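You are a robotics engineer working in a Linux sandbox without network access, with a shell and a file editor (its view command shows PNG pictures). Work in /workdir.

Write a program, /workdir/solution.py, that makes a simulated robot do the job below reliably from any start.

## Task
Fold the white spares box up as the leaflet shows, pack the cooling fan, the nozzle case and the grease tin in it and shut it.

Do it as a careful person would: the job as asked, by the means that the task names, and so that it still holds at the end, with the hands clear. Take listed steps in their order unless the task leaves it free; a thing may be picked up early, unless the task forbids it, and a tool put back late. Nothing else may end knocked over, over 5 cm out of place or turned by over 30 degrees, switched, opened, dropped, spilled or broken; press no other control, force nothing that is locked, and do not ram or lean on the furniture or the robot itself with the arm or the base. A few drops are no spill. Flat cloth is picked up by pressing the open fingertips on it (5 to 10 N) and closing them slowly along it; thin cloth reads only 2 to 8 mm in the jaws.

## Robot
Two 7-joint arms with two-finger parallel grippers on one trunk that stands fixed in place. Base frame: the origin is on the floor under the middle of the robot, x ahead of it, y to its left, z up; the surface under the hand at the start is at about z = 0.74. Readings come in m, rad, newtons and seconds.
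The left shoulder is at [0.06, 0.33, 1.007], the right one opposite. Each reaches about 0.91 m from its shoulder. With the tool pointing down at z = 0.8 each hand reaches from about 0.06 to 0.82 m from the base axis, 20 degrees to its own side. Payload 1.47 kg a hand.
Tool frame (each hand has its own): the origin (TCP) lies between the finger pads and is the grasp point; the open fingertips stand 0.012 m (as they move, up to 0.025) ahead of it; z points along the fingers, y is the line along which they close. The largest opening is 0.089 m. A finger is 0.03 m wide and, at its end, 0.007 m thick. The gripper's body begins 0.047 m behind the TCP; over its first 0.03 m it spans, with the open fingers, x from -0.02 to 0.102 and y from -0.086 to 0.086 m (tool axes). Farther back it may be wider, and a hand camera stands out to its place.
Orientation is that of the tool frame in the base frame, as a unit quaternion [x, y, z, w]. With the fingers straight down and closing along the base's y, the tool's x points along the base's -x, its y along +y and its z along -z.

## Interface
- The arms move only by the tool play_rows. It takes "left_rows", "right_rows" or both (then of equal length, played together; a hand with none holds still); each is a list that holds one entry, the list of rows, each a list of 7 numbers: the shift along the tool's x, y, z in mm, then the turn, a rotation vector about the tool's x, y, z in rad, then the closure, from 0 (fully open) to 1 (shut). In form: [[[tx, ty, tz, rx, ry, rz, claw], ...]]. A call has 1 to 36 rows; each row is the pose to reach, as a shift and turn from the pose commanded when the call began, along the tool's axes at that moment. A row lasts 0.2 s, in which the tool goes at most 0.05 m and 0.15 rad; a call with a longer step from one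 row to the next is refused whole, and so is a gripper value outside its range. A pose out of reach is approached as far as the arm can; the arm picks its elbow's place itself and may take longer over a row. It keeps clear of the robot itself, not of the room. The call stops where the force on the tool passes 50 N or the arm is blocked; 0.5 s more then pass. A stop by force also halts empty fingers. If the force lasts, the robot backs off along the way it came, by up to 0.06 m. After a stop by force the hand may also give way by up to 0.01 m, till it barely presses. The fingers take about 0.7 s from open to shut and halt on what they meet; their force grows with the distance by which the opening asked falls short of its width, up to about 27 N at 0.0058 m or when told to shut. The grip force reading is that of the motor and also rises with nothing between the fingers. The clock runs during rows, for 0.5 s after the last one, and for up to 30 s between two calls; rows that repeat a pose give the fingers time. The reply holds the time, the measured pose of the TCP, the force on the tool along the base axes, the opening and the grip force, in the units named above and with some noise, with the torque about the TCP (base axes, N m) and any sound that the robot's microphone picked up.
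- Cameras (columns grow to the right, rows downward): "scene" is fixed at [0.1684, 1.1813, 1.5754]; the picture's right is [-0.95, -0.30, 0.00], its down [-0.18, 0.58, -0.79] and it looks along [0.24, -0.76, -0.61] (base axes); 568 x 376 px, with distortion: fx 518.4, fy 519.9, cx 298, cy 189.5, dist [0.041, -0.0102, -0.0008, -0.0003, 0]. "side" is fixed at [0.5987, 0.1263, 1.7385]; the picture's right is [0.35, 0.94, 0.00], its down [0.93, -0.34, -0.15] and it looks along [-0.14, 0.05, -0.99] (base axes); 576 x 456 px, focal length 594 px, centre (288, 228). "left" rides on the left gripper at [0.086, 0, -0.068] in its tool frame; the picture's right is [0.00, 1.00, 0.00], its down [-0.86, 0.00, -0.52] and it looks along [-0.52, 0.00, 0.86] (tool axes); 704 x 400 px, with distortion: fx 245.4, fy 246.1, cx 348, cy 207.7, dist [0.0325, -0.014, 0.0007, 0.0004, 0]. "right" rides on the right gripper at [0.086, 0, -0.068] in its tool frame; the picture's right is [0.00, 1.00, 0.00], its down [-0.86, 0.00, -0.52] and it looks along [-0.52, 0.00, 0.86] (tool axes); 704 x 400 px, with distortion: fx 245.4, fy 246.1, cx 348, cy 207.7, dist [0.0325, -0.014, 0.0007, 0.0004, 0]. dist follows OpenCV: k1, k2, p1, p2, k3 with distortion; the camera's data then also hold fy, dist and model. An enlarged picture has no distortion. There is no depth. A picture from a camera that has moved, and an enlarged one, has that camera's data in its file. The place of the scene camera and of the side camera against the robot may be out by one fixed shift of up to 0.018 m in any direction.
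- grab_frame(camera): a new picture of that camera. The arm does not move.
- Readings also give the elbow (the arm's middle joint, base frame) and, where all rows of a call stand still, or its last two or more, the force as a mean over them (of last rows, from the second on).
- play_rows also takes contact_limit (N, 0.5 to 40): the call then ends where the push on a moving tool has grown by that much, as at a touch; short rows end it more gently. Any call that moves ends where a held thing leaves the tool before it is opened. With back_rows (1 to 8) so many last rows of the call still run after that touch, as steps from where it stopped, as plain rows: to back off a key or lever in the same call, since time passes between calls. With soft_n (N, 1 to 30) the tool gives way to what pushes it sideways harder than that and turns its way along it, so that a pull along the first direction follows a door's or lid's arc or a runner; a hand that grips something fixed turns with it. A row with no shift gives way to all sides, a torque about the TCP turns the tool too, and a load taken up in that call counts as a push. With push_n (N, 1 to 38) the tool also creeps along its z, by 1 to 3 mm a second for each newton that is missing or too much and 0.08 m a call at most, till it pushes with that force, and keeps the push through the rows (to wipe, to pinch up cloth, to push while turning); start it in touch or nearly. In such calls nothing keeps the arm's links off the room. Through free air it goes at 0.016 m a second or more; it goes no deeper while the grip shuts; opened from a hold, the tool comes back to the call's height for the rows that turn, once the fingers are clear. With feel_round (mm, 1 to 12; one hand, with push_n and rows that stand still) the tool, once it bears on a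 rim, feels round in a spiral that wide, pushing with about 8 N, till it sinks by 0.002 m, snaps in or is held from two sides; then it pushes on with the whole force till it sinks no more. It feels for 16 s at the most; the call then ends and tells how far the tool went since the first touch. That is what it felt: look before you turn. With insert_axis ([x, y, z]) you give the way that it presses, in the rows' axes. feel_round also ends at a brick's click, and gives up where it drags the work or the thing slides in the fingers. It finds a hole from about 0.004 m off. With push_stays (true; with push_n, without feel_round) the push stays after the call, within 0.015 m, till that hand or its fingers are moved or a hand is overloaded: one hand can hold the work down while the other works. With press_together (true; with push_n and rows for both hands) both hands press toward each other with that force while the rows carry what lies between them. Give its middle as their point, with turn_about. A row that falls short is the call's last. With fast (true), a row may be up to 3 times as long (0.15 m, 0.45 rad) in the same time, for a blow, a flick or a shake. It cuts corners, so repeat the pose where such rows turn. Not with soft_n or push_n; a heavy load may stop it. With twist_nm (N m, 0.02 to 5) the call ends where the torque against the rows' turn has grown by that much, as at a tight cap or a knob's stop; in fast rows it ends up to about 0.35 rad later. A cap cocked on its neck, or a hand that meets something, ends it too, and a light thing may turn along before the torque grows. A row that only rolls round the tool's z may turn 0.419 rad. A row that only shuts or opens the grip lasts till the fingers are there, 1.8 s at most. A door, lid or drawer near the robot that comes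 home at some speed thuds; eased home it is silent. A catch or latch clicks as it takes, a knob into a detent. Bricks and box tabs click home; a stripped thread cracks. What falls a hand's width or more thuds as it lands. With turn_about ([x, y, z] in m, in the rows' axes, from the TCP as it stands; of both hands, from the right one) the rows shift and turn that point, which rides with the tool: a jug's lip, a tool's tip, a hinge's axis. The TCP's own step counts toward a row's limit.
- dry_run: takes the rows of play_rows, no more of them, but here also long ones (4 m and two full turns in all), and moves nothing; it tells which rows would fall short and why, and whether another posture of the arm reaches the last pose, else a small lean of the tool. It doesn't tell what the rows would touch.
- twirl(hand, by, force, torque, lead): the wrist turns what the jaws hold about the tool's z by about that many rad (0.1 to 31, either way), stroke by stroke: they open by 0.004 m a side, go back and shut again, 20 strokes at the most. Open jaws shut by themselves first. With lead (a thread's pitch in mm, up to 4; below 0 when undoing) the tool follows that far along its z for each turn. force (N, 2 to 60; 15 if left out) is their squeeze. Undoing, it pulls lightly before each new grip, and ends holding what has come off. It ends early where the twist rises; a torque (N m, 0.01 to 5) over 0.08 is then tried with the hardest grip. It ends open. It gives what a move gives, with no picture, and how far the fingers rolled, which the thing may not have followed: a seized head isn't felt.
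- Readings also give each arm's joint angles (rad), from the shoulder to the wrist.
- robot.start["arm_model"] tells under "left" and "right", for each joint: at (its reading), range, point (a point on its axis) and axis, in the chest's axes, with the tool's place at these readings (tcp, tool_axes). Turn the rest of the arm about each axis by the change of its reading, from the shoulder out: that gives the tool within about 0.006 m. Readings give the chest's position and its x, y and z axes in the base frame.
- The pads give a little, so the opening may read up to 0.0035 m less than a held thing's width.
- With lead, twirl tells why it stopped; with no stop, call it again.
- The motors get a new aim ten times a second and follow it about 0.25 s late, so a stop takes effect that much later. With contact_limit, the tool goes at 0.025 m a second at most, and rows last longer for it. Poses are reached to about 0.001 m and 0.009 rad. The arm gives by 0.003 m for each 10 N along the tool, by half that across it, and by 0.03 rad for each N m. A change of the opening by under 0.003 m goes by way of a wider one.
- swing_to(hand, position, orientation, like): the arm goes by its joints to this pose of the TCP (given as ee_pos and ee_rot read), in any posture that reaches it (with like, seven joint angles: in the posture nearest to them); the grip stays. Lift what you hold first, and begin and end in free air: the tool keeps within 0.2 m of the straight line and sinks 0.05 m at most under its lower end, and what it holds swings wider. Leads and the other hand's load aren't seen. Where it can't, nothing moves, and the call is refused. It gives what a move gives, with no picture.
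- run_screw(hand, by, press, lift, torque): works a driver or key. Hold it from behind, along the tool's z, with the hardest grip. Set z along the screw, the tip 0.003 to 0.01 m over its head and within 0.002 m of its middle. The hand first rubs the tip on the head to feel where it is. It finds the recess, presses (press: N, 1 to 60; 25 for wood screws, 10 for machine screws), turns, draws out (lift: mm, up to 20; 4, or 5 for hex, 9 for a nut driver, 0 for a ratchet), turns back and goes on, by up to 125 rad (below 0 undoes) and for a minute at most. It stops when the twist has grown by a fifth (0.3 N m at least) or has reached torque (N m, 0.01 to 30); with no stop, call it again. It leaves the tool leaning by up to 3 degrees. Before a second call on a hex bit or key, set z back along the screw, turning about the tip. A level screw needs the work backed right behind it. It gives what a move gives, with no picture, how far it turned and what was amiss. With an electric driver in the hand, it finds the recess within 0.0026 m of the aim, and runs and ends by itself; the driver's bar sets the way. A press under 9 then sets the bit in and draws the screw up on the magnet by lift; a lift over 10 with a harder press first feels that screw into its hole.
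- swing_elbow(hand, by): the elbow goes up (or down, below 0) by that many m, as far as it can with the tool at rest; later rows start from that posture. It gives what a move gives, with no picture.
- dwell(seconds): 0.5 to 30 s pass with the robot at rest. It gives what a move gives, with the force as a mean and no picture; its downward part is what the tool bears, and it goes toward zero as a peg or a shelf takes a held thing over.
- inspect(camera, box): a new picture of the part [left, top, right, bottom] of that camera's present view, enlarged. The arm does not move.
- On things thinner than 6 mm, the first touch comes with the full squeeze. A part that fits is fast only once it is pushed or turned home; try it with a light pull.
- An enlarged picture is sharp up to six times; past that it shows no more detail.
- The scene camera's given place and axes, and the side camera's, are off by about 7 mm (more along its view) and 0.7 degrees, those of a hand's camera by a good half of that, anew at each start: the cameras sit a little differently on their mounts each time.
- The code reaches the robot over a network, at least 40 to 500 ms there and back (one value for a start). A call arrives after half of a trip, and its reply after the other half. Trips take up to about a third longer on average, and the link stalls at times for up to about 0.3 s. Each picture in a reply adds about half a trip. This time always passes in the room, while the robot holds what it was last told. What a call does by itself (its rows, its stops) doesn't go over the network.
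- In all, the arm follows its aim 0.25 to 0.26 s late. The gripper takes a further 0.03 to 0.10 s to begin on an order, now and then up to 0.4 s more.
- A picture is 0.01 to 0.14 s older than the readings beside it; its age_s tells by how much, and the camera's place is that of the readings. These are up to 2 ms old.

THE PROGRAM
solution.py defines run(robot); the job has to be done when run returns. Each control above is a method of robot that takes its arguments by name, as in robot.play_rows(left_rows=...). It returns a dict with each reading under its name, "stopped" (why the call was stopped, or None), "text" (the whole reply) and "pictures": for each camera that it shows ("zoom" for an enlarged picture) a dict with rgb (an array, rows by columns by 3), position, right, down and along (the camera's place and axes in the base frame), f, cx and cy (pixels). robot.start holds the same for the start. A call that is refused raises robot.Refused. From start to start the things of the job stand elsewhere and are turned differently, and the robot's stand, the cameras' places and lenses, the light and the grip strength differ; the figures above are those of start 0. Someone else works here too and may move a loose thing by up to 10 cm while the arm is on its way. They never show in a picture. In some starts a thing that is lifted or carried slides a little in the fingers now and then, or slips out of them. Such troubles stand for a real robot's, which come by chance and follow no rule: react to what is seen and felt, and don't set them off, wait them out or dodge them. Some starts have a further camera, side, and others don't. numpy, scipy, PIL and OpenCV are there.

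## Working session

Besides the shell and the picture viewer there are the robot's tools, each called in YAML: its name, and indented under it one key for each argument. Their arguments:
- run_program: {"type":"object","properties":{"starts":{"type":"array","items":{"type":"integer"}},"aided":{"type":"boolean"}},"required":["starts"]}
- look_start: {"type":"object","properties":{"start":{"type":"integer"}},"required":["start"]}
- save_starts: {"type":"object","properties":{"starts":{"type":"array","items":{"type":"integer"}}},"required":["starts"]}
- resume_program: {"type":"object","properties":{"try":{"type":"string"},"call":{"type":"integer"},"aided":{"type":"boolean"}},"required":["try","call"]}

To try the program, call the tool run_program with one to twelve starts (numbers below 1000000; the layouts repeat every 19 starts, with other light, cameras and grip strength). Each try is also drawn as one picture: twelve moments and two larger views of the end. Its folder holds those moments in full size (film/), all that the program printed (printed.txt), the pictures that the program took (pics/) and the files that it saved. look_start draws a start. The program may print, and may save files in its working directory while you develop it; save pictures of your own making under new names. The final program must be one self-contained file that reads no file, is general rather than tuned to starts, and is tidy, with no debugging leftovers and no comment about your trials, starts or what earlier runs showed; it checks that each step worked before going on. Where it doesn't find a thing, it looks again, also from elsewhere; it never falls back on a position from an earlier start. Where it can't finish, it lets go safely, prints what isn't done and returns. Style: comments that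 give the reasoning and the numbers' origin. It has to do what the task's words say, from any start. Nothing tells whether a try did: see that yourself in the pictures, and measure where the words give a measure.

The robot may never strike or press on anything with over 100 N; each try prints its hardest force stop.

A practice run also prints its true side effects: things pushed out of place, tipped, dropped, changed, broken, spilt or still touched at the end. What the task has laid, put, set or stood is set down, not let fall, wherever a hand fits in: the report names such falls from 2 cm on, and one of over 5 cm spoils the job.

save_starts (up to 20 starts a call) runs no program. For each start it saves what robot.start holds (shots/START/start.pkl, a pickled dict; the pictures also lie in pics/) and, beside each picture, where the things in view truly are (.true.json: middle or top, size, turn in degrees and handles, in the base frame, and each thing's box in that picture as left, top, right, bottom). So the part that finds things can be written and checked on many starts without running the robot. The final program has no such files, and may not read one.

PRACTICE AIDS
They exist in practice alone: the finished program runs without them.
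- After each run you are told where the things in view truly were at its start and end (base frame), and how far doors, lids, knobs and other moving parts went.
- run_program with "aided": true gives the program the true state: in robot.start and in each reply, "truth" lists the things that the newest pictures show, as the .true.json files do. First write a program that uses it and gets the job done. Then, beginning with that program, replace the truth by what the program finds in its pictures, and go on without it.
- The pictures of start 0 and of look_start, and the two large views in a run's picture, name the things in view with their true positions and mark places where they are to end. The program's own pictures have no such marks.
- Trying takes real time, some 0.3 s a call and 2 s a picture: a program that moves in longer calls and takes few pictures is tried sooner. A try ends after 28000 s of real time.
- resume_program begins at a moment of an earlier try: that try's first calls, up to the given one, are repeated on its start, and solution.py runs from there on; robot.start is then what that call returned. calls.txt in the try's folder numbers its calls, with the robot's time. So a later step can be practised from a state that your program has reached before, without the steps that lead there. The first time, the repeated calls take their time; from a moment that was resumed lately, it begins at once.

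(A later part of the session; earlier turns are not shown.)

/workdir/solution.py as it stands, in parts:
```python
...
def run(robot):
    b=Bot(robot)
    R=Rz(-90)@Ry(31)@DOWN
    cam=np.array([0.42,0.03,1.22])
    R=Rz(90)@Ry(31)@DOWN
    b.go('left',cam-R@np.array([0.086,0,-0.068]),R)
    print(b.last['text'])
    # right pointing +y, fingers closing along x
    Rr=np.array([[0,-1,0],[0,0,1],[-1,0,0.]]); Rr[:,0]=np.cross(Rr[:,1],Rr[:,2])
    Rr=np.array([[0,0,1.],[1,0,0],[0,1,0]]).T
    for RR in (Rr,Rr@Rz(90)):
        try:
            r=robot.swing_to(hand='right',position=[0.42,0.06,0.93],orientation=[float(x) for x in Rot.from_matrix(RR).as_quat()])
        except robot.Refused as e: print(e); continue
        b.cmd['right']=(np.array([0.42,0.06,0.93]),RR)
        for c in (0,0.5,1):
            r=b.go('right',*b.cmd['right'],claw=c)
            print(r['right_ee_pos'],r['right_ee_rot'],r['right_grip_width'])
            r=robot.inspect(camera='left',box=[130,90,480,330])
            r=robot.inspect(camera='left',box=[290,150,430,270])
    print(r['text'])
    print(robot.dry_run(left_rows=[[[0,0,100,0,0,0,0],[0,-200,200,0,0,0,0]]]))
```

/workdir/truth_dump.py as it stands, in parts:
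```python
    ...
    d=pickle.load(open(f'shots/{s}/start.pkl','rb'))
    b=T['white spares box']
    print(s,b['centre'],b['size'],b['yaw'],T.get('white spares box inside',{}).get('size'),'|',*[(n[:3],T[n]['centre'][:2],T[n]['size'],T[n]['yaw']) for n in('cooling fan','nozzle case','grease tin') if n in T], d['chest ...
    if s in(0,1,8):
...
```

View /workdir/v/a.png

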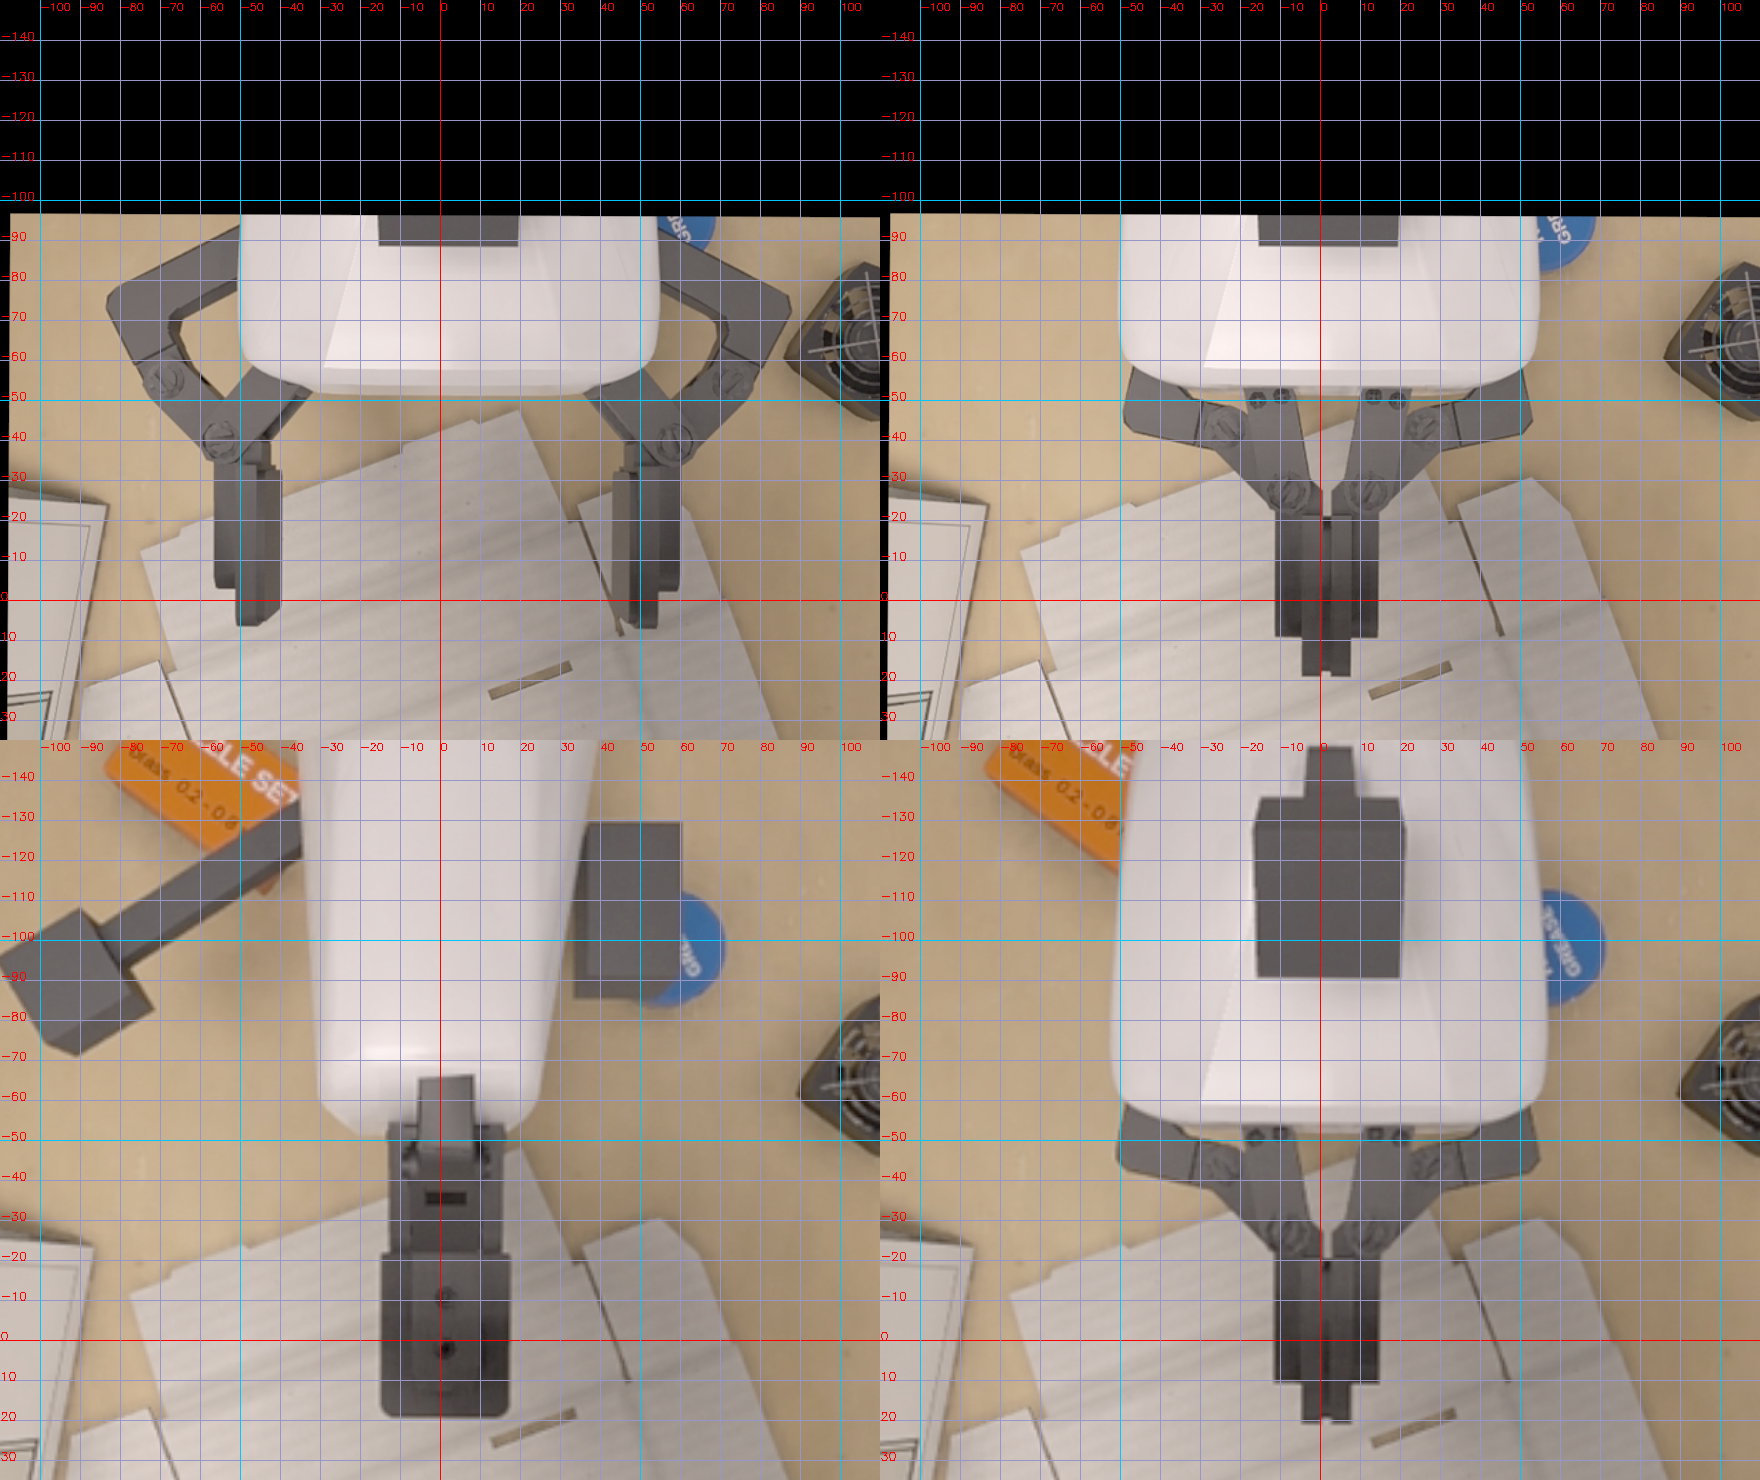

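```bash
cd /workdir; cat > lib1.py <<'E'
import numpy as np, cv2
from scipy.spatial.transform import Rotation as Rot
np.set_printoptions(precision=1,suppress=True,linewidth=200)
def Rz(a): return Rot.from_euler('z',a,degrees=True).as_matrix()
def Ry(a): return Rot.from_euler('y',a,degrees=True).as_matrix()
def Rx(a): return Rot.from_euler('x',a,degrees=True).as_matrix()
DOWN=np.diag([1.,-1,-1])   # tool x along +x
def A(*v): return np.array(v,float)
def cosd(a): return np.cos(np.radians(a))
def sind(a): return np.sin(np.radians(a))
def ori(cam,lean=0,to=0):
    """camera side toward azimuth cam; hand's body leans by `lean` toward azimuth `to`"""
    return Rz(to)@Ry(lean)@Rz(cam-to)@DOWN
def tipz(claw):
    w=89*(1-claw)/2
    return 25.-(42*np.sqrt(1-(7/42)**2)-np.sqrt(42**2-(w-7)**2))*13/22.5 if False else np.interp(claw,[0,.25,.5,.75,1],[12,18.3,22.3,24.5,25])
class Bot:
    """all in mm, in the frame s.o (origin), s.B (axes); poses are of the closed tip point (TCP+25 z)"""
    def __init__(s,robot):
        s.r=robot; s.last=robot.start; s.o=A(0,0,0); s.B=np.eye(3)
        s.claw={h:float(np.clip(1-s.last[h+'_grip_width']/0.089,0,1)) for h in('left','right')}
        for h in s.claw:
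            if s.claw[h]>0.9: s.claw[h]=1.
            if s.claw[h]<0.03: s.claw[h]=0.
        s.T={}
        s.take(s.last)
    def take(s,r):
        if 'left_ee_pos' in r: s.last=r
        for t in r.get('truth',[]) or []: s.T[t['name'].replace('white spares box','').strip()]=t
        return r
    def box(s):
        t=s.T['']; s.o=A(*t['centre'][:2],0.74)*1000; s.B=Rz(t['yaw'])
    def pose(s,h):
        R=Rot.from_quat(s.last[h+'_ee_rot']).as_matrix(); p=A(*s.last[h+'_ee_pos'])*1000+25*R[:,2]
        return s.B.T@(p-s.o),s.B.T@R
    def force(s,h): return s.B.T@A(*s.last[h+'_ft_force'])
    def rows(s,h,way,step):
        p0,R0=s.pose(h); t0=p0-25*R0[:,2]; out=[]; pa,Ra,ca=p0,R0,s.claw[h]
        for w in way:
            pb=A(*w[0]); Rb=w[1] if len(w)>1 and w[1] is not None else Ra; cb=w[2] if len(w)>2 else ca
            rv=Rot.from_matrix(Ra.T@Rb).as_rotvec()
            n=int(max(1,np.ceil((np.linalg.norm(pb-pa)+25*np.linalg.norm(rv))/step),np.ceil(np.linalg.norm(rv)/0.13)))
            for i in range(1,n+1):
                R=Ra@Rot.from_rotvec(rv*i/n).as_matrix(); p=pa+(pb-pa)*i/n-25*R[:,2]
                out.append([*(R0.T@(p-t0)),*Rot.from_matrix(R0.T@R).as_rotvec(),ca+(cb-ca)*i/n])
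            pa,Ra,ca=pb,Rb,cb
        s.claw[h]=ca
        return [[float(x) for x in r] for r in out]
    def path(s,h,way,step=40,hold=0,quiet=False,**kw):
        rows=s.rows(h,way,step); rows+=[rows[-1]]*hold
        assert len(rows)<=36,len(rows)
        s.take(s.r.play_rows(**{h+'_rows':[rows]},**kw))
        if not quiet: print(h,'want',A(*way[-1][0]),'at',s.pose(h)[0],'F',s.force(h),'w %.1f'%(s.last[h+'_grip_width']*1000),s.last['stopped'] or '',[l for l in s.last['text'].split('\n') if not l.startswith(('left_','right_','chest','clock','left joints','right joints','truth'))])
        return s.last
    def go(s,h,p,R=None,claw=None,**kw):
        return s.path(h,[(p,R,s.claw[h] if claw is None else claw)],**kw)
    def swing(s,h,p,R,like=None):
        Rw=s.B@R; pw=(s.o+s.B@A(*p)-25*Rw[:,2])/1000
        s.take(s.r.swing_to(hand=h,position=[float(x) for x in pw],orientation=[float(x) for x in Rot.from_matrix(Rw).as_quat()],**({'like':like} if like else {})))
        print('swing',h,s.pose(h)[0],s.last[h+'_joint angles'])
    def angles(s):
        print('   ',{''.join(w[0] for w in k.split()):round(t['now']) for k,t in s.T.items() if 'now' in t and abs(t['now'])>0.6},s.T['']['centre'],s.T['']['yaw'],s.T['']['tilt'])
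    def pic(s,cam,at=None,half=100):
        if at is None: return s.take(s.r.grab_frame(camera=cam))
        c=s.r.start['pictures'].get(cam) or s.r.grab_frame(camera=cam)['pictures'][cam]
        d=(s.o+s.B@A(*at))/1000-c['position']; z=d@c['along']; u=c['cx']+c['f']*(d@c['right'])/z; v=c['cy']+c['f']*(d@c['down'])/z; k=c['f']*half/1000/z
        H,W=c['rgb'].shape[:2]
        return s.take(s.r.inspect(camera=cam,box=[int(max(0,u-k*W/H)),int(max(0,v-k)),int(min(W,u+k*W/H)),int(min(H,v+k))]))
E
cat lib1.py > solution.py; cat >> solution.py <<'E'
def run(robot):
    b=Bot(robot); b.box()
    RL=ori(-90,35,90); RR=ori(90,25,-90)
    b.swing('left',(0,50,150),RL)
    b.go('left',(0,50,25),RL,1)
    b.go('left',(0,50,0),RL,contact_limit=4)
    p=b.pose('left')[0]
    b.go('left',p-[0,0,3],hold=3)
    b.swing('right',(-160,-40,150),RR)
    b.go('right',(-160,-40,20),RR,1)
    b.go('right',(-160,-40,0),RR,contact_limit=2)
    b.go('right',b.pose('right')[0],hold=3)
    z=b.pose('right')[0][2]+0.6
    b.go('right',(-160,-40,z),RR,hold=3)
    b.go('right',(-140,-40,z),RR,contact_limit=2)
    b.go('right',b.pose('right')[0],hold=3)
    b.pic('scene',(-100,0,20)); b.angles()
    x0=b.pose('right')[0][0]
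    def P(a): return (x0+49.5*(1-cosd(a)),-40,z+max(0,49.5*sind(a)-a/6))
    b.path('right',[(P(a),) for a in (3,6,9,12)],hold=3); b.angles()
    b.path('right',[(P(a),) for a in (16,20,25,30)],hold=3); b.angles()
    b.pic('scene',(-100,0,20)); b.angles()
E
```

```text
(no output)
```

run_program:
  starts: [14]
  aided: true

```text
start 14: the program ran to its end; ended at 22 s after 15 calls; force stops 0; side effects: none; picture: runs/006_start14/film.png
truly, at the start (base frame, m): white spares box middle [0.462, 0.122, 0.741], turned -5.0 degrees; cooling fan middle [0.276, -0.07, 0.75], turned -130.0 degrees; white spares box inside top [0.462, 0.124, 0.743], turned -5.0 degrees; nozzle case middle [0.501, -0.156, 0.75], turned 60.0 degrees; grease tin middle [0.358, -0.155, 0.75], turned 0.0 degrees; white spares box back wall middle [0.471, 0.228, 0.741], turned to -0.0 degrees (shut 90.0, open 0.0); white spares box right back ear middle [0.587, 0.218, 0.741], turned to 0.0 degrees (shut 90.0, open 0.0); white spares box lid middle [0.48, 0.329, 0.741], turned to 0.0 degrees (shut 90.0, open 0.0); white spares box right side middle [0.578, 0.112, 0.741], turned to 0.0 degrees (shut 90.0, open 0.0); white spares box left back ear middle [0.356, 0.237, 0.741], turned to 0.0 degrees (shut 90.0, open 0.0); white spares box right lid wing middle [0.586, 0.323, 0.741], turned to 0.0 degrees (shut 90.0, open 0.0); white spares box left side middle [0.346, 0.132, 0.741], turned to 0.0 degrees (shut 90.0, open 0.0); leaflet middle [0.737, 0.273, 0.873], turned -99.0 degrees; white spares box left lid wing middle [0.375, 0.341, 0.741], turned to 0.0 degrees (shut 90.0, open 0.0); white spares box front wall middle [0.453, 0.016, 0.741], turned to -0.0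 degrees (shut 90.0, open 0.0); white spares box lid flap middle [0.488, 0.425, 0.741], turned to 0.0 degrees (shut 90.0, open 0.0)
truly, at the end (base frame, m): white spares box middle [0.468, 0.122, 0.741], turned -4.0 degrees; cooling fan middle [0.276, -0.07, 0.75], turned -130.0 degrees; white spares box inside top [0.468, 0.124, 0.743], turned -4.0 degrees; nozzle case middle [0.501, -0.156, 0.75], turned 60.0 degrees; grease tin middle [0.358, -0.155, 0.75], turned 0.0 degrees; white spares box back wall middle [0.474, 0.228, 0.741], turned to 0.0 degrees (shut 90.0, open 0.0); white spares box left side middle [0.352, 0.13, 0.742], turned to 0.0 degrees (shut 90.0, open 0.0); white spares box left front ear middle [0.345, 0.023, 0.742], turned to 0.0 degrees (shut 90.0, open 0.0); white spares box left back ear middle [0.359, 0.235, 0.742], turned to 0.1 degrees (shut 90.0, open 0.0); white spares box right back ear middle [0.59, 0.22, 0.742], turned to 0.1 degrees (shut 90.0, open 0.0); white spares box right side middle [0.583, 0.115, 0.742], turned to 0.0 degrees (shut 90.0, open 0.0); white spares box lid middle [0.481, 0.329, 0.741], turned to -0.0 degrees (shut 90.0, open 0.0); white spares box front wall middle [0.461, 0.016, 0.742], turned to 0.0 degrees (shut 90.0, open 0.0); white spares box wall top middle [0.459, -0.012, 0.742], turned to 0.0 degrees (shut 90.0, open 0.0); white spares box left lid wing middle [0.375, 0.339, 0.741], turned to 0.0 degrees (shut 90.0, open 0.0); white spares box right lid wing middle [0.587, 0.326, 0.742], turned to 0.0 degrees (shut 90.0, open 0.0)
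truly, parts that move: white spares box back wall turns from 90 (shut) to 0 (open) degrees: -0 at the start, -0 to -0 on the way, 0 at the end; white spares box right back ear turns from 90 (shut) to 0 (open) degrees: 0 at the start, 0 to 0.1 on the way, 0.1 at the end; white spares box lid turns from 90 (shut) to 0 (open) degrees: 0 at the start, 0 to 0 on the way, -0 at the end; white spares box right side turns from 90 (shut) to 0 (open) degrees: 0 at the start, 0 to 0 on the way, 0 at the end; white spares box left back ear turns from 90 (shut) to 0 (open) degrees: 0 at the start, 0 to 0.1 on the way, 0.1 at the end; white spares box right lid wing turns from 90 (shut) to 0 (open) degrees: 0 at the start, 0 to 0 on the way, 0 at the end; white spares box left side turns from 90 (shut) to 0 (open) degrees: 0 at the start, 0 to 0.1 on the way, 0 at the end; white spares box left lid wing turns from 90 (shut) to 0 (open) degrees: 0 at the start, 0 to 0 on the way, 0 at the end
swing left [ -0.3  50.  149.9] [1.623, -0.593, -1.464, 2.377, 0.028, 0.784, -1.513]
left want [ 0. 50. 25.] at [ 0.8 49.4 25.5] F [0.  0.7 0.2] w 0.0  []
left want [ 0. 50.  0.] at [ 0.8 50.5 11.1] F [-0.1  0.9  1.1] w 0.0 stopped in row 1 (left hand): the force on the tool changed by as much as was asked; the commanded pose now lies on the row's line, as far along as the tool got ["stopped in row 1 (left hand): the force on the tool changed by as much as was asked; the commanded pose now lies on the row's line, as far along as the tool got"]
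left want [ 0.8 50.5  8.1] at [ 0.8 50.5 10.8] F [0.  1.  7.1] w 0.0  []
swing right [-160.4  -39.1  150.2] [0.834, -0.099, 0.185, 2.454, 0.506, 0.436, -0.883]
right want [-160.  -40.   20.] at [-160.3  -41.3   19. ] F [0.5 0.9 1. ] w 0.0  []
right want [-160.  -40.    0.] at [-159.7  -41.7    5.8] F [-0.3 -0.7  1.2] w 0.0 stopped in row 1 (right hand): the force on the tool changed by as much as was asked; the commanded pose now lies on the row's line, as far along as the tool got ["stopped in row 1 (right hand): the force on the tool changed by as much as was asked; the commanded pose now lies on the row's line, as far along as the tool got"]
right want [-159.7  -41.7    5.8] at [-159.9  -40.7    5.6] F [ 1.1  0.1 -0.2] w 0.0  []
right want [-160.   -40.     6.2] at [-160.3  -39.4    6.7] F [ 0.  -0.2 -0.1] w 0.0  []
right want [-140.   -40.     6.2] at [-142.5  -39.8    6.3] F [-0.   0.2  0.5] w 0.0 stopped in row 1 (right hand): the force on the tool changed by as much as was asked; the commanded pose now lies on the row's line, as far along as the tool got ["stopped in row 1 (right hand): the force on the tool changed by as much as was asked; the commanded pose now lies on the row's line, as far along as the tool got"]
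right want [-142.5  -39.8    6.3] at [-142.6  -39.8    6.3] F [-0.   0.4 -1.3] w 0.0  []
    {} [0.468, 0.122, 0.741] -4.0 0
right want [-141.6  -40.    14.5] at [-141.3  -40.5   14.6] F [-0.4  0.2  0.4] w 0.0  []
    {} [0.468, 0.122, 0.741] -4.0 0
right want [-136.   -40.    25.9] at [-135.7  -39.6   25.7] F [-0.7  0.   0. ] w 0.0  []
    {} [0.468, 0.122, 0.741] -4.0 0
    {} [0.468, 0.122, 0.741] -4.0 0
```

```bash
cd /workdir; python3 - <<'E'
s=open('lib1.py').read()
s=s.replace("""s.last['stopped'] or '',[l for l in s.last['text'].split('\\n') if not l.startswith(('left_','right_','chest','clock','left joints','right joints','truth'))])""","""*[l[:70] for l in s.last['text'].split('\\n') if not l.startswith(('left_','right_','chest','clock','left joints','right joints','truth'))])""")
open('lib1.py','w').write(s)
E
cat lib1.py > solution.py; cat >> solution.py <<'E'
def run(robot):
    b=Bot(robot); b.box()
    RL=ori(-90,35,90); RR=ori(90,25,-90)
    b.swing('left',(0,50,150),RL)
    b.go('left',(0,50,18),RL,1,hold=2)
    b.go('left',(0,50,3),RL,step=2,hold=3)
    b.swing('right',(-160,-40,150),RR)
    b.go('right',(-152,-40,12),RR,1,hold=2)
    b.go('right',(-152,-40,0),RR,contact_limit=2,step=1)
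    z=b.pose('right')[0][2]+0.5
    b.go('right',(-150,-40,z),RR,hold=3)
    b.go('right',(-140,-40,z),RR,contact_limit=2.5,step=0.5)
    b.go('right',b.pose('right')[0]+[0.6,0,0],hold=3)
    b.pic('scene',(-100,0,20)); b.angles()
    x0=b.pose('right')[0][0]
    def P(a): return (x0+49.5*(1-cosd(a)),-40,z+max(0,49.5*sind(a)-a/6))
    b.path('right',[(P(a),) for a in (2,4,6)],hold=3); b.angles()
    b.path('right',[(P(a),) for a in (8,10,12)],hold=3); b.angles()
    b.path('right',[(P(a),) for a in (16,20,25,30)],hold=3); b.angles()
    b.pic('scene',(-100,0,20)); b.angles()
E
```

```text
(no output)
```

run_program:
  starts: [14]
  aided: true

```text
start 14: the program ran to its end; ended at 25 s after 14 calls; force stops 0; side effects: spares box is still touched; picture: runs/007_start14/film.png
truly, at the start (base frame, m): white spares box middle [0.462, 0.122, 0.741], turned -5.0 degrees; cooling fan middle [0.276, -0.07, 0.75], turned -130.0 degrees; white spares box inside top [0.462, 0.124, 0.743], turned -5.0 degrees; nozzle case middle [0.501, -0.156, 0.75], turned 60.0 degrees; grease tin middle [0.358, -0.155, 0.75], turned 0.0 degrees; white spares box back wall middle [0.471, 0.228, 0.741], turned to -0.0 degrees (shut 90.0, open 0.0); white spares box right back ear middle [0.587, 0.218, 0.741], turned to 0.0 degrees (shut 90.0, open 0.0); white spares box lid middle [0.48, 0.329, 0.741], turned to 0.0 degrees (shut 90.0, open 0.0); white spares box right side middle [0.578, 0.112, 0.741], turned to 0.0 degrees (shut 90.0, open 0.0); white spares box left back ear middle [0.356, 0.237, 0.741], turned to 0.0 degrees (shut 90.0, open 0.0); white spares box right lid wing middle [0.586, 0.323, 0.741], turned to 0.0 degrees (shut 90.0,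 open 0.0); white spares box left side middle [0.346, 0.132, 0.741], turned to 0.0 degrees (shut 90.0, open 0.0); leaflet middle [0.737, 0.273, 0.873], turned -99.0 degrees; white spares box left lid wing middle [0.375, 0.341, 0.741], turned to 0.0 degrees (shut 90.0, open 0.0); white spares box front wall middle [0.453, 0.016, 0.741], turned to -0.0 degrees (shut 90.0, open 0.0); white spares box lid flap middle [0.488, 0.425, 0.741], turned to 0.0 degrees (shut 90.0, open 0.0)
truly, at the end (base frame, m): white spares box middle [0.463, 0.122, 0.741], turned -5.0 degrees; cooling fan middle [0.276, -0.07, 0.75], turned -130.0 degrees; white spares box inside top [0.463, 0.124, 0.743], turned -5.0 degrees; nozzle case middle [0.501, -0.156, 0.75], turned 60.0 degrees; grease tin middle [0.358, -0.155, 0.75], turned 0.0 degrees; white spares box back wall middle [0.472, 0.228, 0.741], turned to 0.0 degrees (shut 90.0, open 0.0); white spares box left side middle [0.347, 0.132, 0.742], turned to 0.0 degrees (shut 90.0, open 0.0); white spares box left front ear middle [0.338, 0.025, 0.742], turned to -0.0 degrees (shut 90.0, open 0.0); white spares box left back ear middle [0.356, 0.237, 0.742], turned to 0.1 degrees (shut 90.0, open 0.0); white spares box right back ear middle [0.587, 0.218, 0.742], turned to 0.1 degrees (shut 90.0, open 0.0); white spares box right side middle [0.579, 0.112, 0.742], turned to 0.1 degrees (shut 90.0, open 0.0); white spares box lid middle [0.48, 0.329, 0.741], turned to -0.0 degrees (shut 90.0, open 0.0); white spares box front wall middle [0.454, 0.016, 0.742], turned to 0.0 degrees (shut 90.0, open 0.0); white spares box wall top middle [0.452, -0.012, 0.742], turned to -0.0 degrees (shut 90.0, open 0.0); white spares box left lid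 wing middle [0.375, 0.341, 0.741], turned to 0.0 degrees (shut 90.0, open 0.0); white spares box right lid wing middle [0.586, 0.323, 0.741], turned to 0.0 degrees (shut 90.0, open 0.0)
truly, parts that move: white spares box back wall turns from 90 (shut) to 0 (open) degrees: -0 at the start, -0 to 0.1 on the way, 0 at the end; white spares box right back ear turns from 90 (shut) to 0 (open) degrees: 0 at the start, 0 to 0.1 on the way, 0.1 at the end; white spares box lid turns from 90 (shut) to 0 (open) degrees: 0 at the start, -0.1 to 0 on the way, -0 at the end; white spares box right side turns from 90 (shut) to 0 (open) degrees: 0 at the start, 0 to 0.1 on the way, 0.1 at the end; white spares box left back ear turns from 90 (shut) to 0 (open) degrees: 0 at the start, 0 to 0.1 on the way, 0.1 at the end; white spares box right lid wing turns from 90 (shut) to 0 (open) degrees: 0 at the start, 0 to 0 on the way, 0 at the end; white spares box left side turns from 90 (shut) to 0 (open) degrees: 0 at the start, 0 to 0.1 on the way, 0 at the end; white spares box left lid wing turns from 90 (shut) to 0 (open) degrees: 0 at the start, 0 to 0 on the way, 0 at the end
swing left [  0.6  50.  150. ] [1.625, -0.59, -1.464, 2.375, 0.024, 0.782, -1.508]
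left want [ 0. 50. 18.] at [-0.9 49.  18.2] F [-0.2  0.7  0.2] w 0.0
left want [ 0. 50.  3.] at [-0.1 49.2 10.4] F [-8.1  0.8 22.5] w 0.0
swing right [-160.7  -40.2  150. ] [0.829, -0.099, 0.188, 2.454, 0.503, 0.44, -0.885]
right want [-152.  -40.   12.] at [-152.4  -40.4   11.2] F [-0.1  0.4  0. ] w 0.0
right want [-152.  -40.    0.] at [-151.6  -39.7    5.7] F [-0.1 -0.4  1.1] w 0.0 stopped in row 9 (right hand): the force on the tool changed by as muc
right want [-150.   -40.     6.2] at [-149.1  -39.5    5.8] F [-0.1 -0.6  0.8] w 0.0
right want [-140.   -40.     6.2] at [-146.2  -39.8    6. ] F [-1.1  0.1  0.1] w 0.0 stopped in row 10 (right hand): the force on the tool changed by as mu
right want [-145.6  -39.8    6. ] at [-146.3  -39.8    5.9] F [0.4 0.  0.8] w 0.0
    {} [0.463, 0.122, 0.741] -5.0 0
right want [-146.   -40.    10.4] at [-145.4  -39.9   11.2] F [ 0.  -0.1 -0.3] w 0.0
    {} [0.463, 0.122, 0.741] -5.0 0
right want [-145.2  -40.    14.5] at [-145.2  -40.3   14.7] F [-0.2  1.2  0.5] w 0.0
    {} [0.463, 0.122, 0.741] -5.0 0
right want [-139.7  -40.    26. ] at [-139.7  -39.5   25.6] F [-0.5  0.6  0.4] w 0.0
    {} [0.463, 0.122, 0.741] -5.0 0
    {} [0.463, 0.122, 0.741] -5.0 0
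```

```bash
cd /workdir; cat lib1.py > solution.py; cat >> solution.py <<'E'
def run(robot):
    b=Bot(robot); b.box()
    b.claw={'left':1,'right':1}
    RL=ori(-90,35,90); RR=ori(90,25,-90)
    z=b.pose('right')[0][2]
    for k in range(6):
        b.go('right',b.pose('right')[0]+[0.7,0,0],hold=4); print(b.force('left'))
        if b.force('right')[0]<-4: break
    b.angles()
    x0,_,z=b.pose('right')[0]
    def P(a): return (x0+49.5*(1-cosd(a)),-40,z+max(0,49.5*sind(a)-a/6))
    for aa in ((1,2),(3,4),(5,6),(8,10,12),(16,20,25,30)):
        b.path('right',[(P(a),) for a in aa],hold=3); b.angles()
    b.pic('scene',(-100,0,20)); b.angles()
E
cat runs/007_start14/calls.txt
```

```text
1 1.8 s swing_to
2 3.6 s play_rows
3 6.5 s play_rows
4 9.0 s swing_to
5 10.8 s play_rows
6 13.1 s play_rows
7 14.5 s play_rows
8 17.2 s play_rows
9 18.6 s play_rows
10 18.7 s inspect
11 20.6 s play_rows
12 22.4 s play_rows
13 24.4 s play_rows
14 24.6 s inspect
```

resume_program:
  try: "007_start14"
  call: 10
  aided: true

```text
start 14: the program ran to its end; ended at 38 s after 13 calls; force stops 0; side effects: spares box is still touched; picture: runs/008_start14/film.png
truly, at the start (base frame, m): white spares box middle [0.462, 0.122, 0.741], turned -5.0 degrees; cooling fan middle [0.276, -0.07, 0.75], turned -130.0 degrees; white spares box inside top [0.462, 0.124, 0.743], turned -5.0 degrees; nozzle case middle [0.501, -0.156, 0.75], turned 60.0 degrees; grease tin middle [0.358, -0.155, 0.75], turned 0.0 degrees; white spares box back wall middle [0.471, 0.228, 0.741], turned to -0.0 degrees (shut 90.0, open 0.0); white spares box right back ear middle [0.587, 0.218, 0.741], turned to 0.0 degrees (shut 90.0, open 0.0); white spares box lid middle [0.48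, 0.329, 0.741], turned to 0.0 degrees (shut 90.0, open 0.0); white spares box right side middle [0.578, 0.112, 0.741], turned to 0.0 degrees (shut 90.0, open 0.0); white spares box left back ear middle [0.356, 0.237, 0.741], turned to 0.0 degrees (shut 90.0, open 0.0); white spares box right lid wing middle [0.586, 0.323, 0.741], turned to 0.0 degrees (shut 90.0, open 0.0); white spares box left side middle [0.346, 0.132, 0.741], turned to 0.0 degrees (shut 90.0, open 0.0); leaflet middle [0.737, 0.273, 0.873], turned -99.0 degrees; white spares box left lid wing middle [0.375, 0.341, 0.741], turned to 0.0 degrees (shut 90.0, open 0.0); white spares box front wall middle [0.453, 0.016, 0.741], turned to -0.0 degrees (shut 90.0, open 0.0); white spares box lid flap middle [0.488, 0.425, 0.741], turned to 0.0 degrees (shut 90.0, open 0.0)
truly, at the end (base frame, m): white spares box middle [0.467, 0.122, 0.741], turned -4.0 degrees; cooling fan middle [0.276, -0.07, 0.75], turned -130.0 degrees; white spares box inside top [0.467, 0.124, 0.743], turned -4.0 degrees; nozzle case middle [0.501, -0.156, 0.75], turned 60.0 degrees; grease tin middle [0.358, -0.155, 0.75], turned 0.0 degrees; white spares box back wall middle [0.474, 0.228, 0.741], turned to 0.0 degrees (shut 90.0, open 0.0); white spares box left side middle [0.351, 0.13, 0.741], turned to -0.0 degrees (shut 90.0, open 0.0); white spares box left front ear middle [0.344, 0.023, 0.742], turned to 0.0 degrees (shut 90.0, open 0.0); white spares box left back ear middle [0.358, 0.235, 0.742], turned to 0.1 degrees (shut 90.0, open 0.0); white spares box right back ear middle [0.589, 0.22, 0.742], turned to 0.1 degrees (shut 90.0, open 0.0); white spares box right side middle [0.583, 0.114, 0.742], turned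 to 0.1 degrees (shut 90.0, open 0.0); white spares box lid middle [0.48, 0.329, 0.741], turned to -0.0 degrees (shut 90.0, open 0.0); white spares box front wall middle [0.46, 0.016, 0.742], turned to 0.0 degrees (shut 90.0, open 0.0); white spares box wall top middle [0.458, -0.012, 0.742], turned to -0.0 degrees (shut 90.0, open 0.0); white spares box left lid wing middle [0.375, 0.339, 0.741], turned to 0.0 degrees (shut 90.0, open 0.0); white spares box inner wall middle [0.456, -0.039, 0.742], turned to -0.0 degrees (shut 90.0, open 0.0)
truly, parts that move: white spares box back wall turns from 90 (shut) to 0 (open) degrees: -0 at the start, -0 to 0.1 on the way, 0 at the end; white spares box right back ear turns from 90 (shut) to 0 (open) degrees: 0 at the start, 0 to 0.1 on the way, 0.1 at the end; white spares box lid turns from 90 (shut) to 0 (open) degrees: 0 at the start, -0.1 to 0 on the way, -0 at the end; white spares box right side turns from 90 (shut) to 0 (open) degrees: 0 at the start, 0 to 0.1 on the way, 0.1 at the end; white spares box left back ear turns from 90 (shut) to 0 (open) degrees: 0 at the start, 0 to 0.1 on the way, 0.1 at the end; white spares box right lid wing turns from 90 (shut) to 0 (open) degrees: 0 at the start, 0 to 0 on the way, 0 at the end; white spares box left side turns from 90 (shut) to 0 (open) degrees: 0 at the start, 0 to 0.1 on the way, -0 at the end; white spares box left lid wing turns from 90 (shut) to 0 (open) degrees: 0 at the start, 0 to 0 on the way, 0 at the end
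right want [-147.3  -37.8    5.7] at [-146.7  -37.3    5.9] F [ 0.4 -0.1  0.5] w 0.1
[ 0.2 -0.1  0.3]
right want [-146.   -37.3    5.9] at [-146.6  -37.3    5.9] F [ 0.6  0.4 -0.6] w 0.1
[-0.5  0.2 -0.7]
right want [-145.9  -37.3    5.9] at [-145.7  -37.2    5.7] F [-0.7  0.1  0.2] w 0.1
[0.7 0.6 0.3]
right want [-145.   -37.2    5.7] at [-145.2  -37.6    6.2] F [-1.1 -0.7  0.6] w 0.1
[-0.   0.7 -0.4]
right want [-144.5  -37.6    6.2] at [-144.2  -37.2    6.2] F [-0.6  0.4 -0.6] w 0.1
[ 0.7  1.  -0.2]
right want [-143.5  -37.2    6.2] at [-144.2  -37.2    6.2] F [-0.3 -0.3  0.5] w 0.1
[0.5 0.2 0.4]
    {} [0.466, 0.122, 0.741] -4.0 0
right want [-144.2  -40.     7.6] at [-144.   -39.5    7.2] F [ 0.7 -0.4 -0.4] w 0.1
    {} [0.467, 0.122, 0.741] -4.0 0
right want [-144.1  -40.     9. ] at [-143.7  -40.4    8.9] F [-0.6  0.4 -0.2] w 0.1
    {} [0.467, 0.122, 0.741] -4.0 0
right want [-143.9  -40.    10.4] at [-143.8  -40.2   11. ] F [0.5 0.3 0.3] w 0.1
    {} [0.467, 0.122, 0.741] -4.0 0
right want [-143.1  -40.    14.5] at [-143.5  -40.3   14.5] F [-0.7  0.3 -0.5] w 0.1
    {} [0.467, 0.122, 0.741] -4.0 0
right want [-137.6  -40.    26. ] at [-137.4  -39.5   25.9] F [-0.5 -0.7 -0.2] w 0.1
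    {} [0.467, 0.122, 0.741] -4.0 0
    {} [0.467, 0.122, 0.741] -4.0 0
```

```bash
cd /workdir; sed -i "s/'F',s.force(h),/'F',s.force('left'),s.force('right'),/" lib1.py; cat lib1.py > solution.py; cat >> solution.py <<'E'
def run(robot):
    b=Bot(robot); b.box()
    RL=ori(-90,35,90); RR=ori(90,25,-90)
    b.swing('left',(0,50,150),RL)
    b.go('left',(0,50,18),RL,1,hold=2)
    b.go('left',(0,50,3),RL,step=2,hold=3)
    b.take(robot.dwell(seconds=2)); print(b.force('left'),b.pose('left')[0])
    b.go('right',b.pose('right')[0]+[0,0,10],hold=3)
    b.swing('right',(-160,-40,150),RR)
    b.go('right',(-152,-40,12),RR,1,hold=2)
    b.go('right',(-152,-40,0),RR,contact_limit=2,step=1)
    z=b.pose('right')[0][2]+0.5
    b.go('right',(-150,-40,z),RR,hold=3)
    b.go('left',(0,50,12),RL,hold=2)
    b.go('left',b.pose('left')[0],hold=8,push_n=20,push_stays=True,insert_axis=[float(x) for x in RL.T@[0,0,-1]])
    b.go('right',(-140,-40,z),RR,contact_limit=2.5,step=0.5)
    for k in range(6):
        b.go('right',b.pose('right')[0]+[0.7,0,0],hold=4)
        if b.force('right')[0]<-4: break
    b.angles()
    x0,_,z=b.pose('right')[0]
    def P(a): return (x0+49.5*(1-cosd(a)),-40,z+max(0,49.5*sind(a)-a/6))
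    for aa in ((1,2),(3,4),(5,6),(8,10,12),(16,20,25,30)):
        b.path('right',[(P(a),) for a in aa],hold=3); b.angles()
    b.pic('scene',(-100,0,20)); b.angles()
E
```

```text
(no output)
```

run_program:
  starts: [14]
  aided: true

```text
start 14: the program ran to its end; ended at 44 s after 24 calls; force stops 0; side effects: spares box is still touched; picture: runs/009_start14/film.png
truly, at the start (base frame, m): white spares box middle [0.462, 0.122, 0.741], turned -5.0 degrees; cooling fan middle [0.276, -0.07, 0.75], turned -130.0 degrees; white spares box inside top [0.462, 0.124, 0.743], turned -5.0 degrees; nozzle case middle [0.501, -0.156, 0.75], turned 60.0 degrees; grease tin middle [0.358, -0.155, 0.75], turned 0.0 degrees; white spares box back wall middle [0.471, 0.228, 0.741], turned to -0.0 degrees (shut 90.0, open 0.0); white spares box right back ear middle [0.587, 0.218, 0.741], turned to 0.0 degrees (shut 90.0, open 0.0); white spares box lid middle [0.48, 0.329, 0.741], turned to 0.0 degrees (shut 90.0, open 0.0); white spares box right side middle [0.578, 0.112, 0.741], turned to 0.0 degrees (shut 90.0, open 0.0); white spares box left back ear middle [0.356, 0.237, 0.741], turned to 0.0 degrees (shut 90.0, open 0.0); white spares box right lid wing middle [0.586, 0.323, 0.741], turned to 0.0 degrees (shut 90.0, open 0.0); white spares box left side middle [0.346, 0.132, 0.741], turned to 0.0 degrees (shut 90.0, open 0.0); leaflet middle [0.737, 0.273, 0.873], turned -99.0 degrees; white spares box left lid wing middle [0.375, 0.341, 0.741], turned to 0.0 degrees (shut 90.0, open 0.0); white spares box front wall middle [0.453, 0.016, 0.741], turned to -0.0 degrees (shut 90.0, open 0.0); white spares box lid flap middle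 [0.488, 0.425, 0.741], turned to 0.0 degrees (shut 90.0, open 0.0)
truly, at the end (base frame, m): white spares box middle [0.465, 0.122, 0.741], turned -5.0 degrees; cooling fan middle [0.276, -0.07, 0.75], turned -130.0 degrees; white spares box inside top [0.465, 0.123, 0.743], turned -5.0 degrees; nozzle case middle [0.501, -0.156, 0.75], turned 60.0 degrees; grease tin middle [0.358, -0.155, 0.75], turned 0.0 degrees; white spares box back wall middle [0.474, 0.228, 0.741], turned to 0.1 degrees (shut 90.0, open 0.0); white spares box left side middle [0.349, 0.131, 0.742], turned to 1.1 degrees (shut 90.0, open 0.0); white spares box left front ear middle [0.341, 0.024, 0.742], turned to -0.0 degrees (shut 90.0, open 0.0); white spares box left back ear middle [0.358, 0.237, 0.742], turned to 0.1 degrees (shut 90.0, open 0.0); white spares box right back ear middle [0.589, 0.218, 0.742], turned to 0.1 degrees (shut 90.0, open 0.0); white spares box right side middle [0.581, 0.112, 0.742], turned to 0.1 degrees (shut 90.0, open 0.0); white spares box lid middle [0.482, 0.328, 0.742], turned to -0.1 degrees (shut 90.0, open 0.0); white spares box front wall middle [0.456, 0.016, 0.742], turned to -0.0 degrees (shut 90.0, open 0.0); white spares box wall top middle [0.454, -0.012, 0.742], turned to -0.0 degrees (shut 90.0, open 0.0); white spares box left lid wing middle [0.376, 0.34, 0.742], turned to -0.0 degrees (shut 90.0, open 0.0); white spares box right lid wing middle [0.587, 0.323, 0.742], turned to -0.0 degrees (shut 90.0, open 0.0)
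truly, parts that move: white spares box back wall turns from 90 (shut) to 0 (open) degrees: -0 at the start, -0 to 0.1 on the way, 0.1 at the end; white spares box right back ear turns from 90 (shut) to 0 (open) degrees: 0 at the start, 0 to 0.1 on the way, 0.1 at the end; white spares box lid turns from 90 (shut) to 0 (open) degrees: 0 at the start, -0.1 to 0 on the way, -0.1 at the end; white spares box right side turns from 90 (shut) to 0 (open) degrees: 0 at the start, 0 to 0.1 on the way, 0.1 at the end; white spares box left back ear turns from 90 (shut) to 0 (open) degrees: 0 at the start, 0 to 0.1 on the way, 0.1 at the end; white spares box right lid wing turns from 90 (shut) to 0 (open) degrees: 0 at the start, 0 to 0 on the way, -0 at the end; white spares box left side turns from 90 (shut) to 0 (open) degrees: 0 at the start, 0 to 3.1 on the way, 1.1 at the end; white spares box left lid wing turns from 90 (shut) to 0 (open) degrees: 0 at the start, 0 to 0 on the way, -0 at the end
] at [ 0.2 49.5 18.2] F [-0.2  0.7  0.2] [ 0.6 -0.  -0.2] w 0.0
left want [ 0. 50.  3.] at [ 0.5 49.7 10.5] F [-6.8  1.  21.8] [-0.6  0.7  0.2] w 0.0
[-6.5  1.2 22.3] [ 0.6 49.6 10.5]
right want [  -2.2 -279.5  315.1] at [  -2.5 -280.1  314.6] F [-6.4  0.8 22.5] [ 0.7 -0.5  0.2] w 88.8
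swing right [-160.6  -39.5  150.5] [0.841, -0.099, 0.178, 2.454, 0.501, 0.438, -0.878]
right want [-152.  -40.   12.] at [-152.4  -41.1   10.5] F [-6.4  1.  21.8] [-0.4  0.7 -0.2] w 0.0
right want [-152.  -40.    0.] at [-152.   -39.6    5.9] F [-1.2  1.7  1.9] [0.2 0.1 0.5] w 0.0 stopped in row 8 (right hand): the force on the tool changed by as muc
right want [-150.   -40.     6.4] at [-149.5  -40.2    5.7] F [0.4 0.  2.2] [ 0.2  0.2 -0.3] w 0.0
left want [ 0. 50. 12.] at [ 0.3 49.6 11. ] F [0.3 1.1 1. ] [-0.   0.2  0.5] w 0.0
left want [ 0.3 49.6 11. ] at [ 0.5 49.8 10.7] F [-5.7  1.4 20.2] [-0.2  1.2  0.5] w 0.0
right want [-140.   -40.     6.4] at [-145.9  -40.2    6.9] F [-5.6  0.8 20.1] [-0.8  0.5 -0.6] w 0.0 stopped in row 12 (right hand): the force on the tool changed by as mu
right want [-145.2  -40.2    6.9] at [-145.6  -40.2    6.8] F [-5.2  1.4 19.4] [-1.5  0.3  0.6] w 0.0
right want [-144.9  -40.2    6.8] at [-145.4  -40.4    7. ] F [-4.7  1.7 19.3] [-2.2 -1.6  0.4] w 0.0
right want [-144.7  -40.4    7. ] at [-144.8  -40.5    6.9] F [-4.2  2.7 19.3] [-3.6 -2.   1. ] w 0.0
right want [-144.1  -40.5    6.9] at [-144.4  -40.6    6.8] F [-4.3  1.1 18.2] [-3.9 -1.2  0.3] w 0.0
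right want [-143.7  -40.6    6.8] at [-144.2  -40.6    6.7] F [-3.6  0.6 18.4] [-3.4 -0.3  1.1] w 0.0
right want [-143.5  -40.6    6.7] at [-143.9  -40.7    6.7] F [-3.4  0.2 21.1] [-3.3 -2.5  0.7] w 0.0
    {} [0.464, 0.122, 0.741] -5.0 0
right want [-143.8  -40.     8.1] at [-143.2  -40.3    7.4] F [-3.9  0.5 22.2] [-3.4 -1.5 -0.3] w 0.0
    {'ls': 1} [0.465, 0.122, 0.741] -5.0 0
right want [-143.7  -40.     9.5] at [-143.1  -39.7    9.5] F [-2.8  1.4 20.1] [-3.1 -1.6 -0.4] w 0.0
    {'ls': 3} [0.465, 0.122, 0.741] -5.0 0
right want [-143.6  -40.    10.8] at [-142.4  -39.4   11. ] F [-2.9 -0.5 21.5] [-0.2  0.7  0.6] w 0.0
    {'ls': 1} [0.465, 0.122, 0.741] -5.0 0
right want [-142.8  -40.    15. ] at [-142.7  -40.6   15.1] F [-2.6  0.2 20.8] [ 0.1 -0.4  0.3] w 0.0
    {'ls': 1} [0.465, 0.122, 0.741] -5.0 0
right want [-137.2  -40.    26.4] at [-137.5  -39.9   26.7] F [-2.8  0.1 20.5] [-0.5  0.4  0.3] w 0.0
    {'ls': 1} [0.465, 0.122, 0.741] -5.0 0
    {'ls': 1} [0.465, 0.122, 0.741] -5.0 0
```

```bash
cd /workdir; cat >> lib1.py <<'E'
    def hold(s,h,p,R,claw,n=20):
        s.go(h,A(*p)+[0,0,5],R,claw,hold=2,quiet=True)
        s.go(h,A(*p)+[0,0,-4],R,contact_limit=2,step=1,quiet=True)
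        s.go(h,s.pose(h)[0],hold=7,push_n=n,push_stays=True,insert_axis=[float(x) for x in R.T@[0,0,-1]])
def at(p,R,q): return A(*p)-R@A(*q)
E
cat lib1.py > solution.py; cat >> solution.py <<'E'
def run(robot):
    b=Bot(robot); b.box()
    RL=ori(-90,35,90); RR=ori(-90,12,180)
    b.swing('left',(0,40,150),RL)
    b.hold('left',at((0,40,11),RL,(0,0,-13)),RL,0,25)
    q=A(0,44.5*np.sign((RR.T@[-1,0,0])[1]),-13)
    b.swing('right',at((-147,-40,150),RR,q),RR)
    b.go('right',at((-147,-40,6),RR,q),RR,0,hold=2)
    b.go('right',at((-147,-40,-3),RR,q),RR,contact_limit=2,step=1)
    e=lambda: b.pose('right')[0]+b.pose('right')[1]@q
    print(e())
    b.go('right',b.pose('right')[0]+[12,0,0],RR,contact_limit=2.5,step=0.6)
    for k in range(6):
        b.go('right',b.pose('right')[0]+[0.7,0,0],hold=4); print(e(),b.pose('left')[0])
        if b.force('right')[0]<-4: break
    b.angles()
    x0,_,z=e()
    def P(a): return at((x0+49.5*(1-cosd(a)),-40,z+max(0,49.5*sind(a)-a/6)),RR,q)
    for aa in ((1,2),(3,4),(5,6),(8,10,12),(16,20,25,30)):
        b.path('right',[(P(a),) for a in aa],hold=3); b.angles()
    b.pic('scene',(-100,0,20)); b.angles()
E
```

```text
(no output)
```

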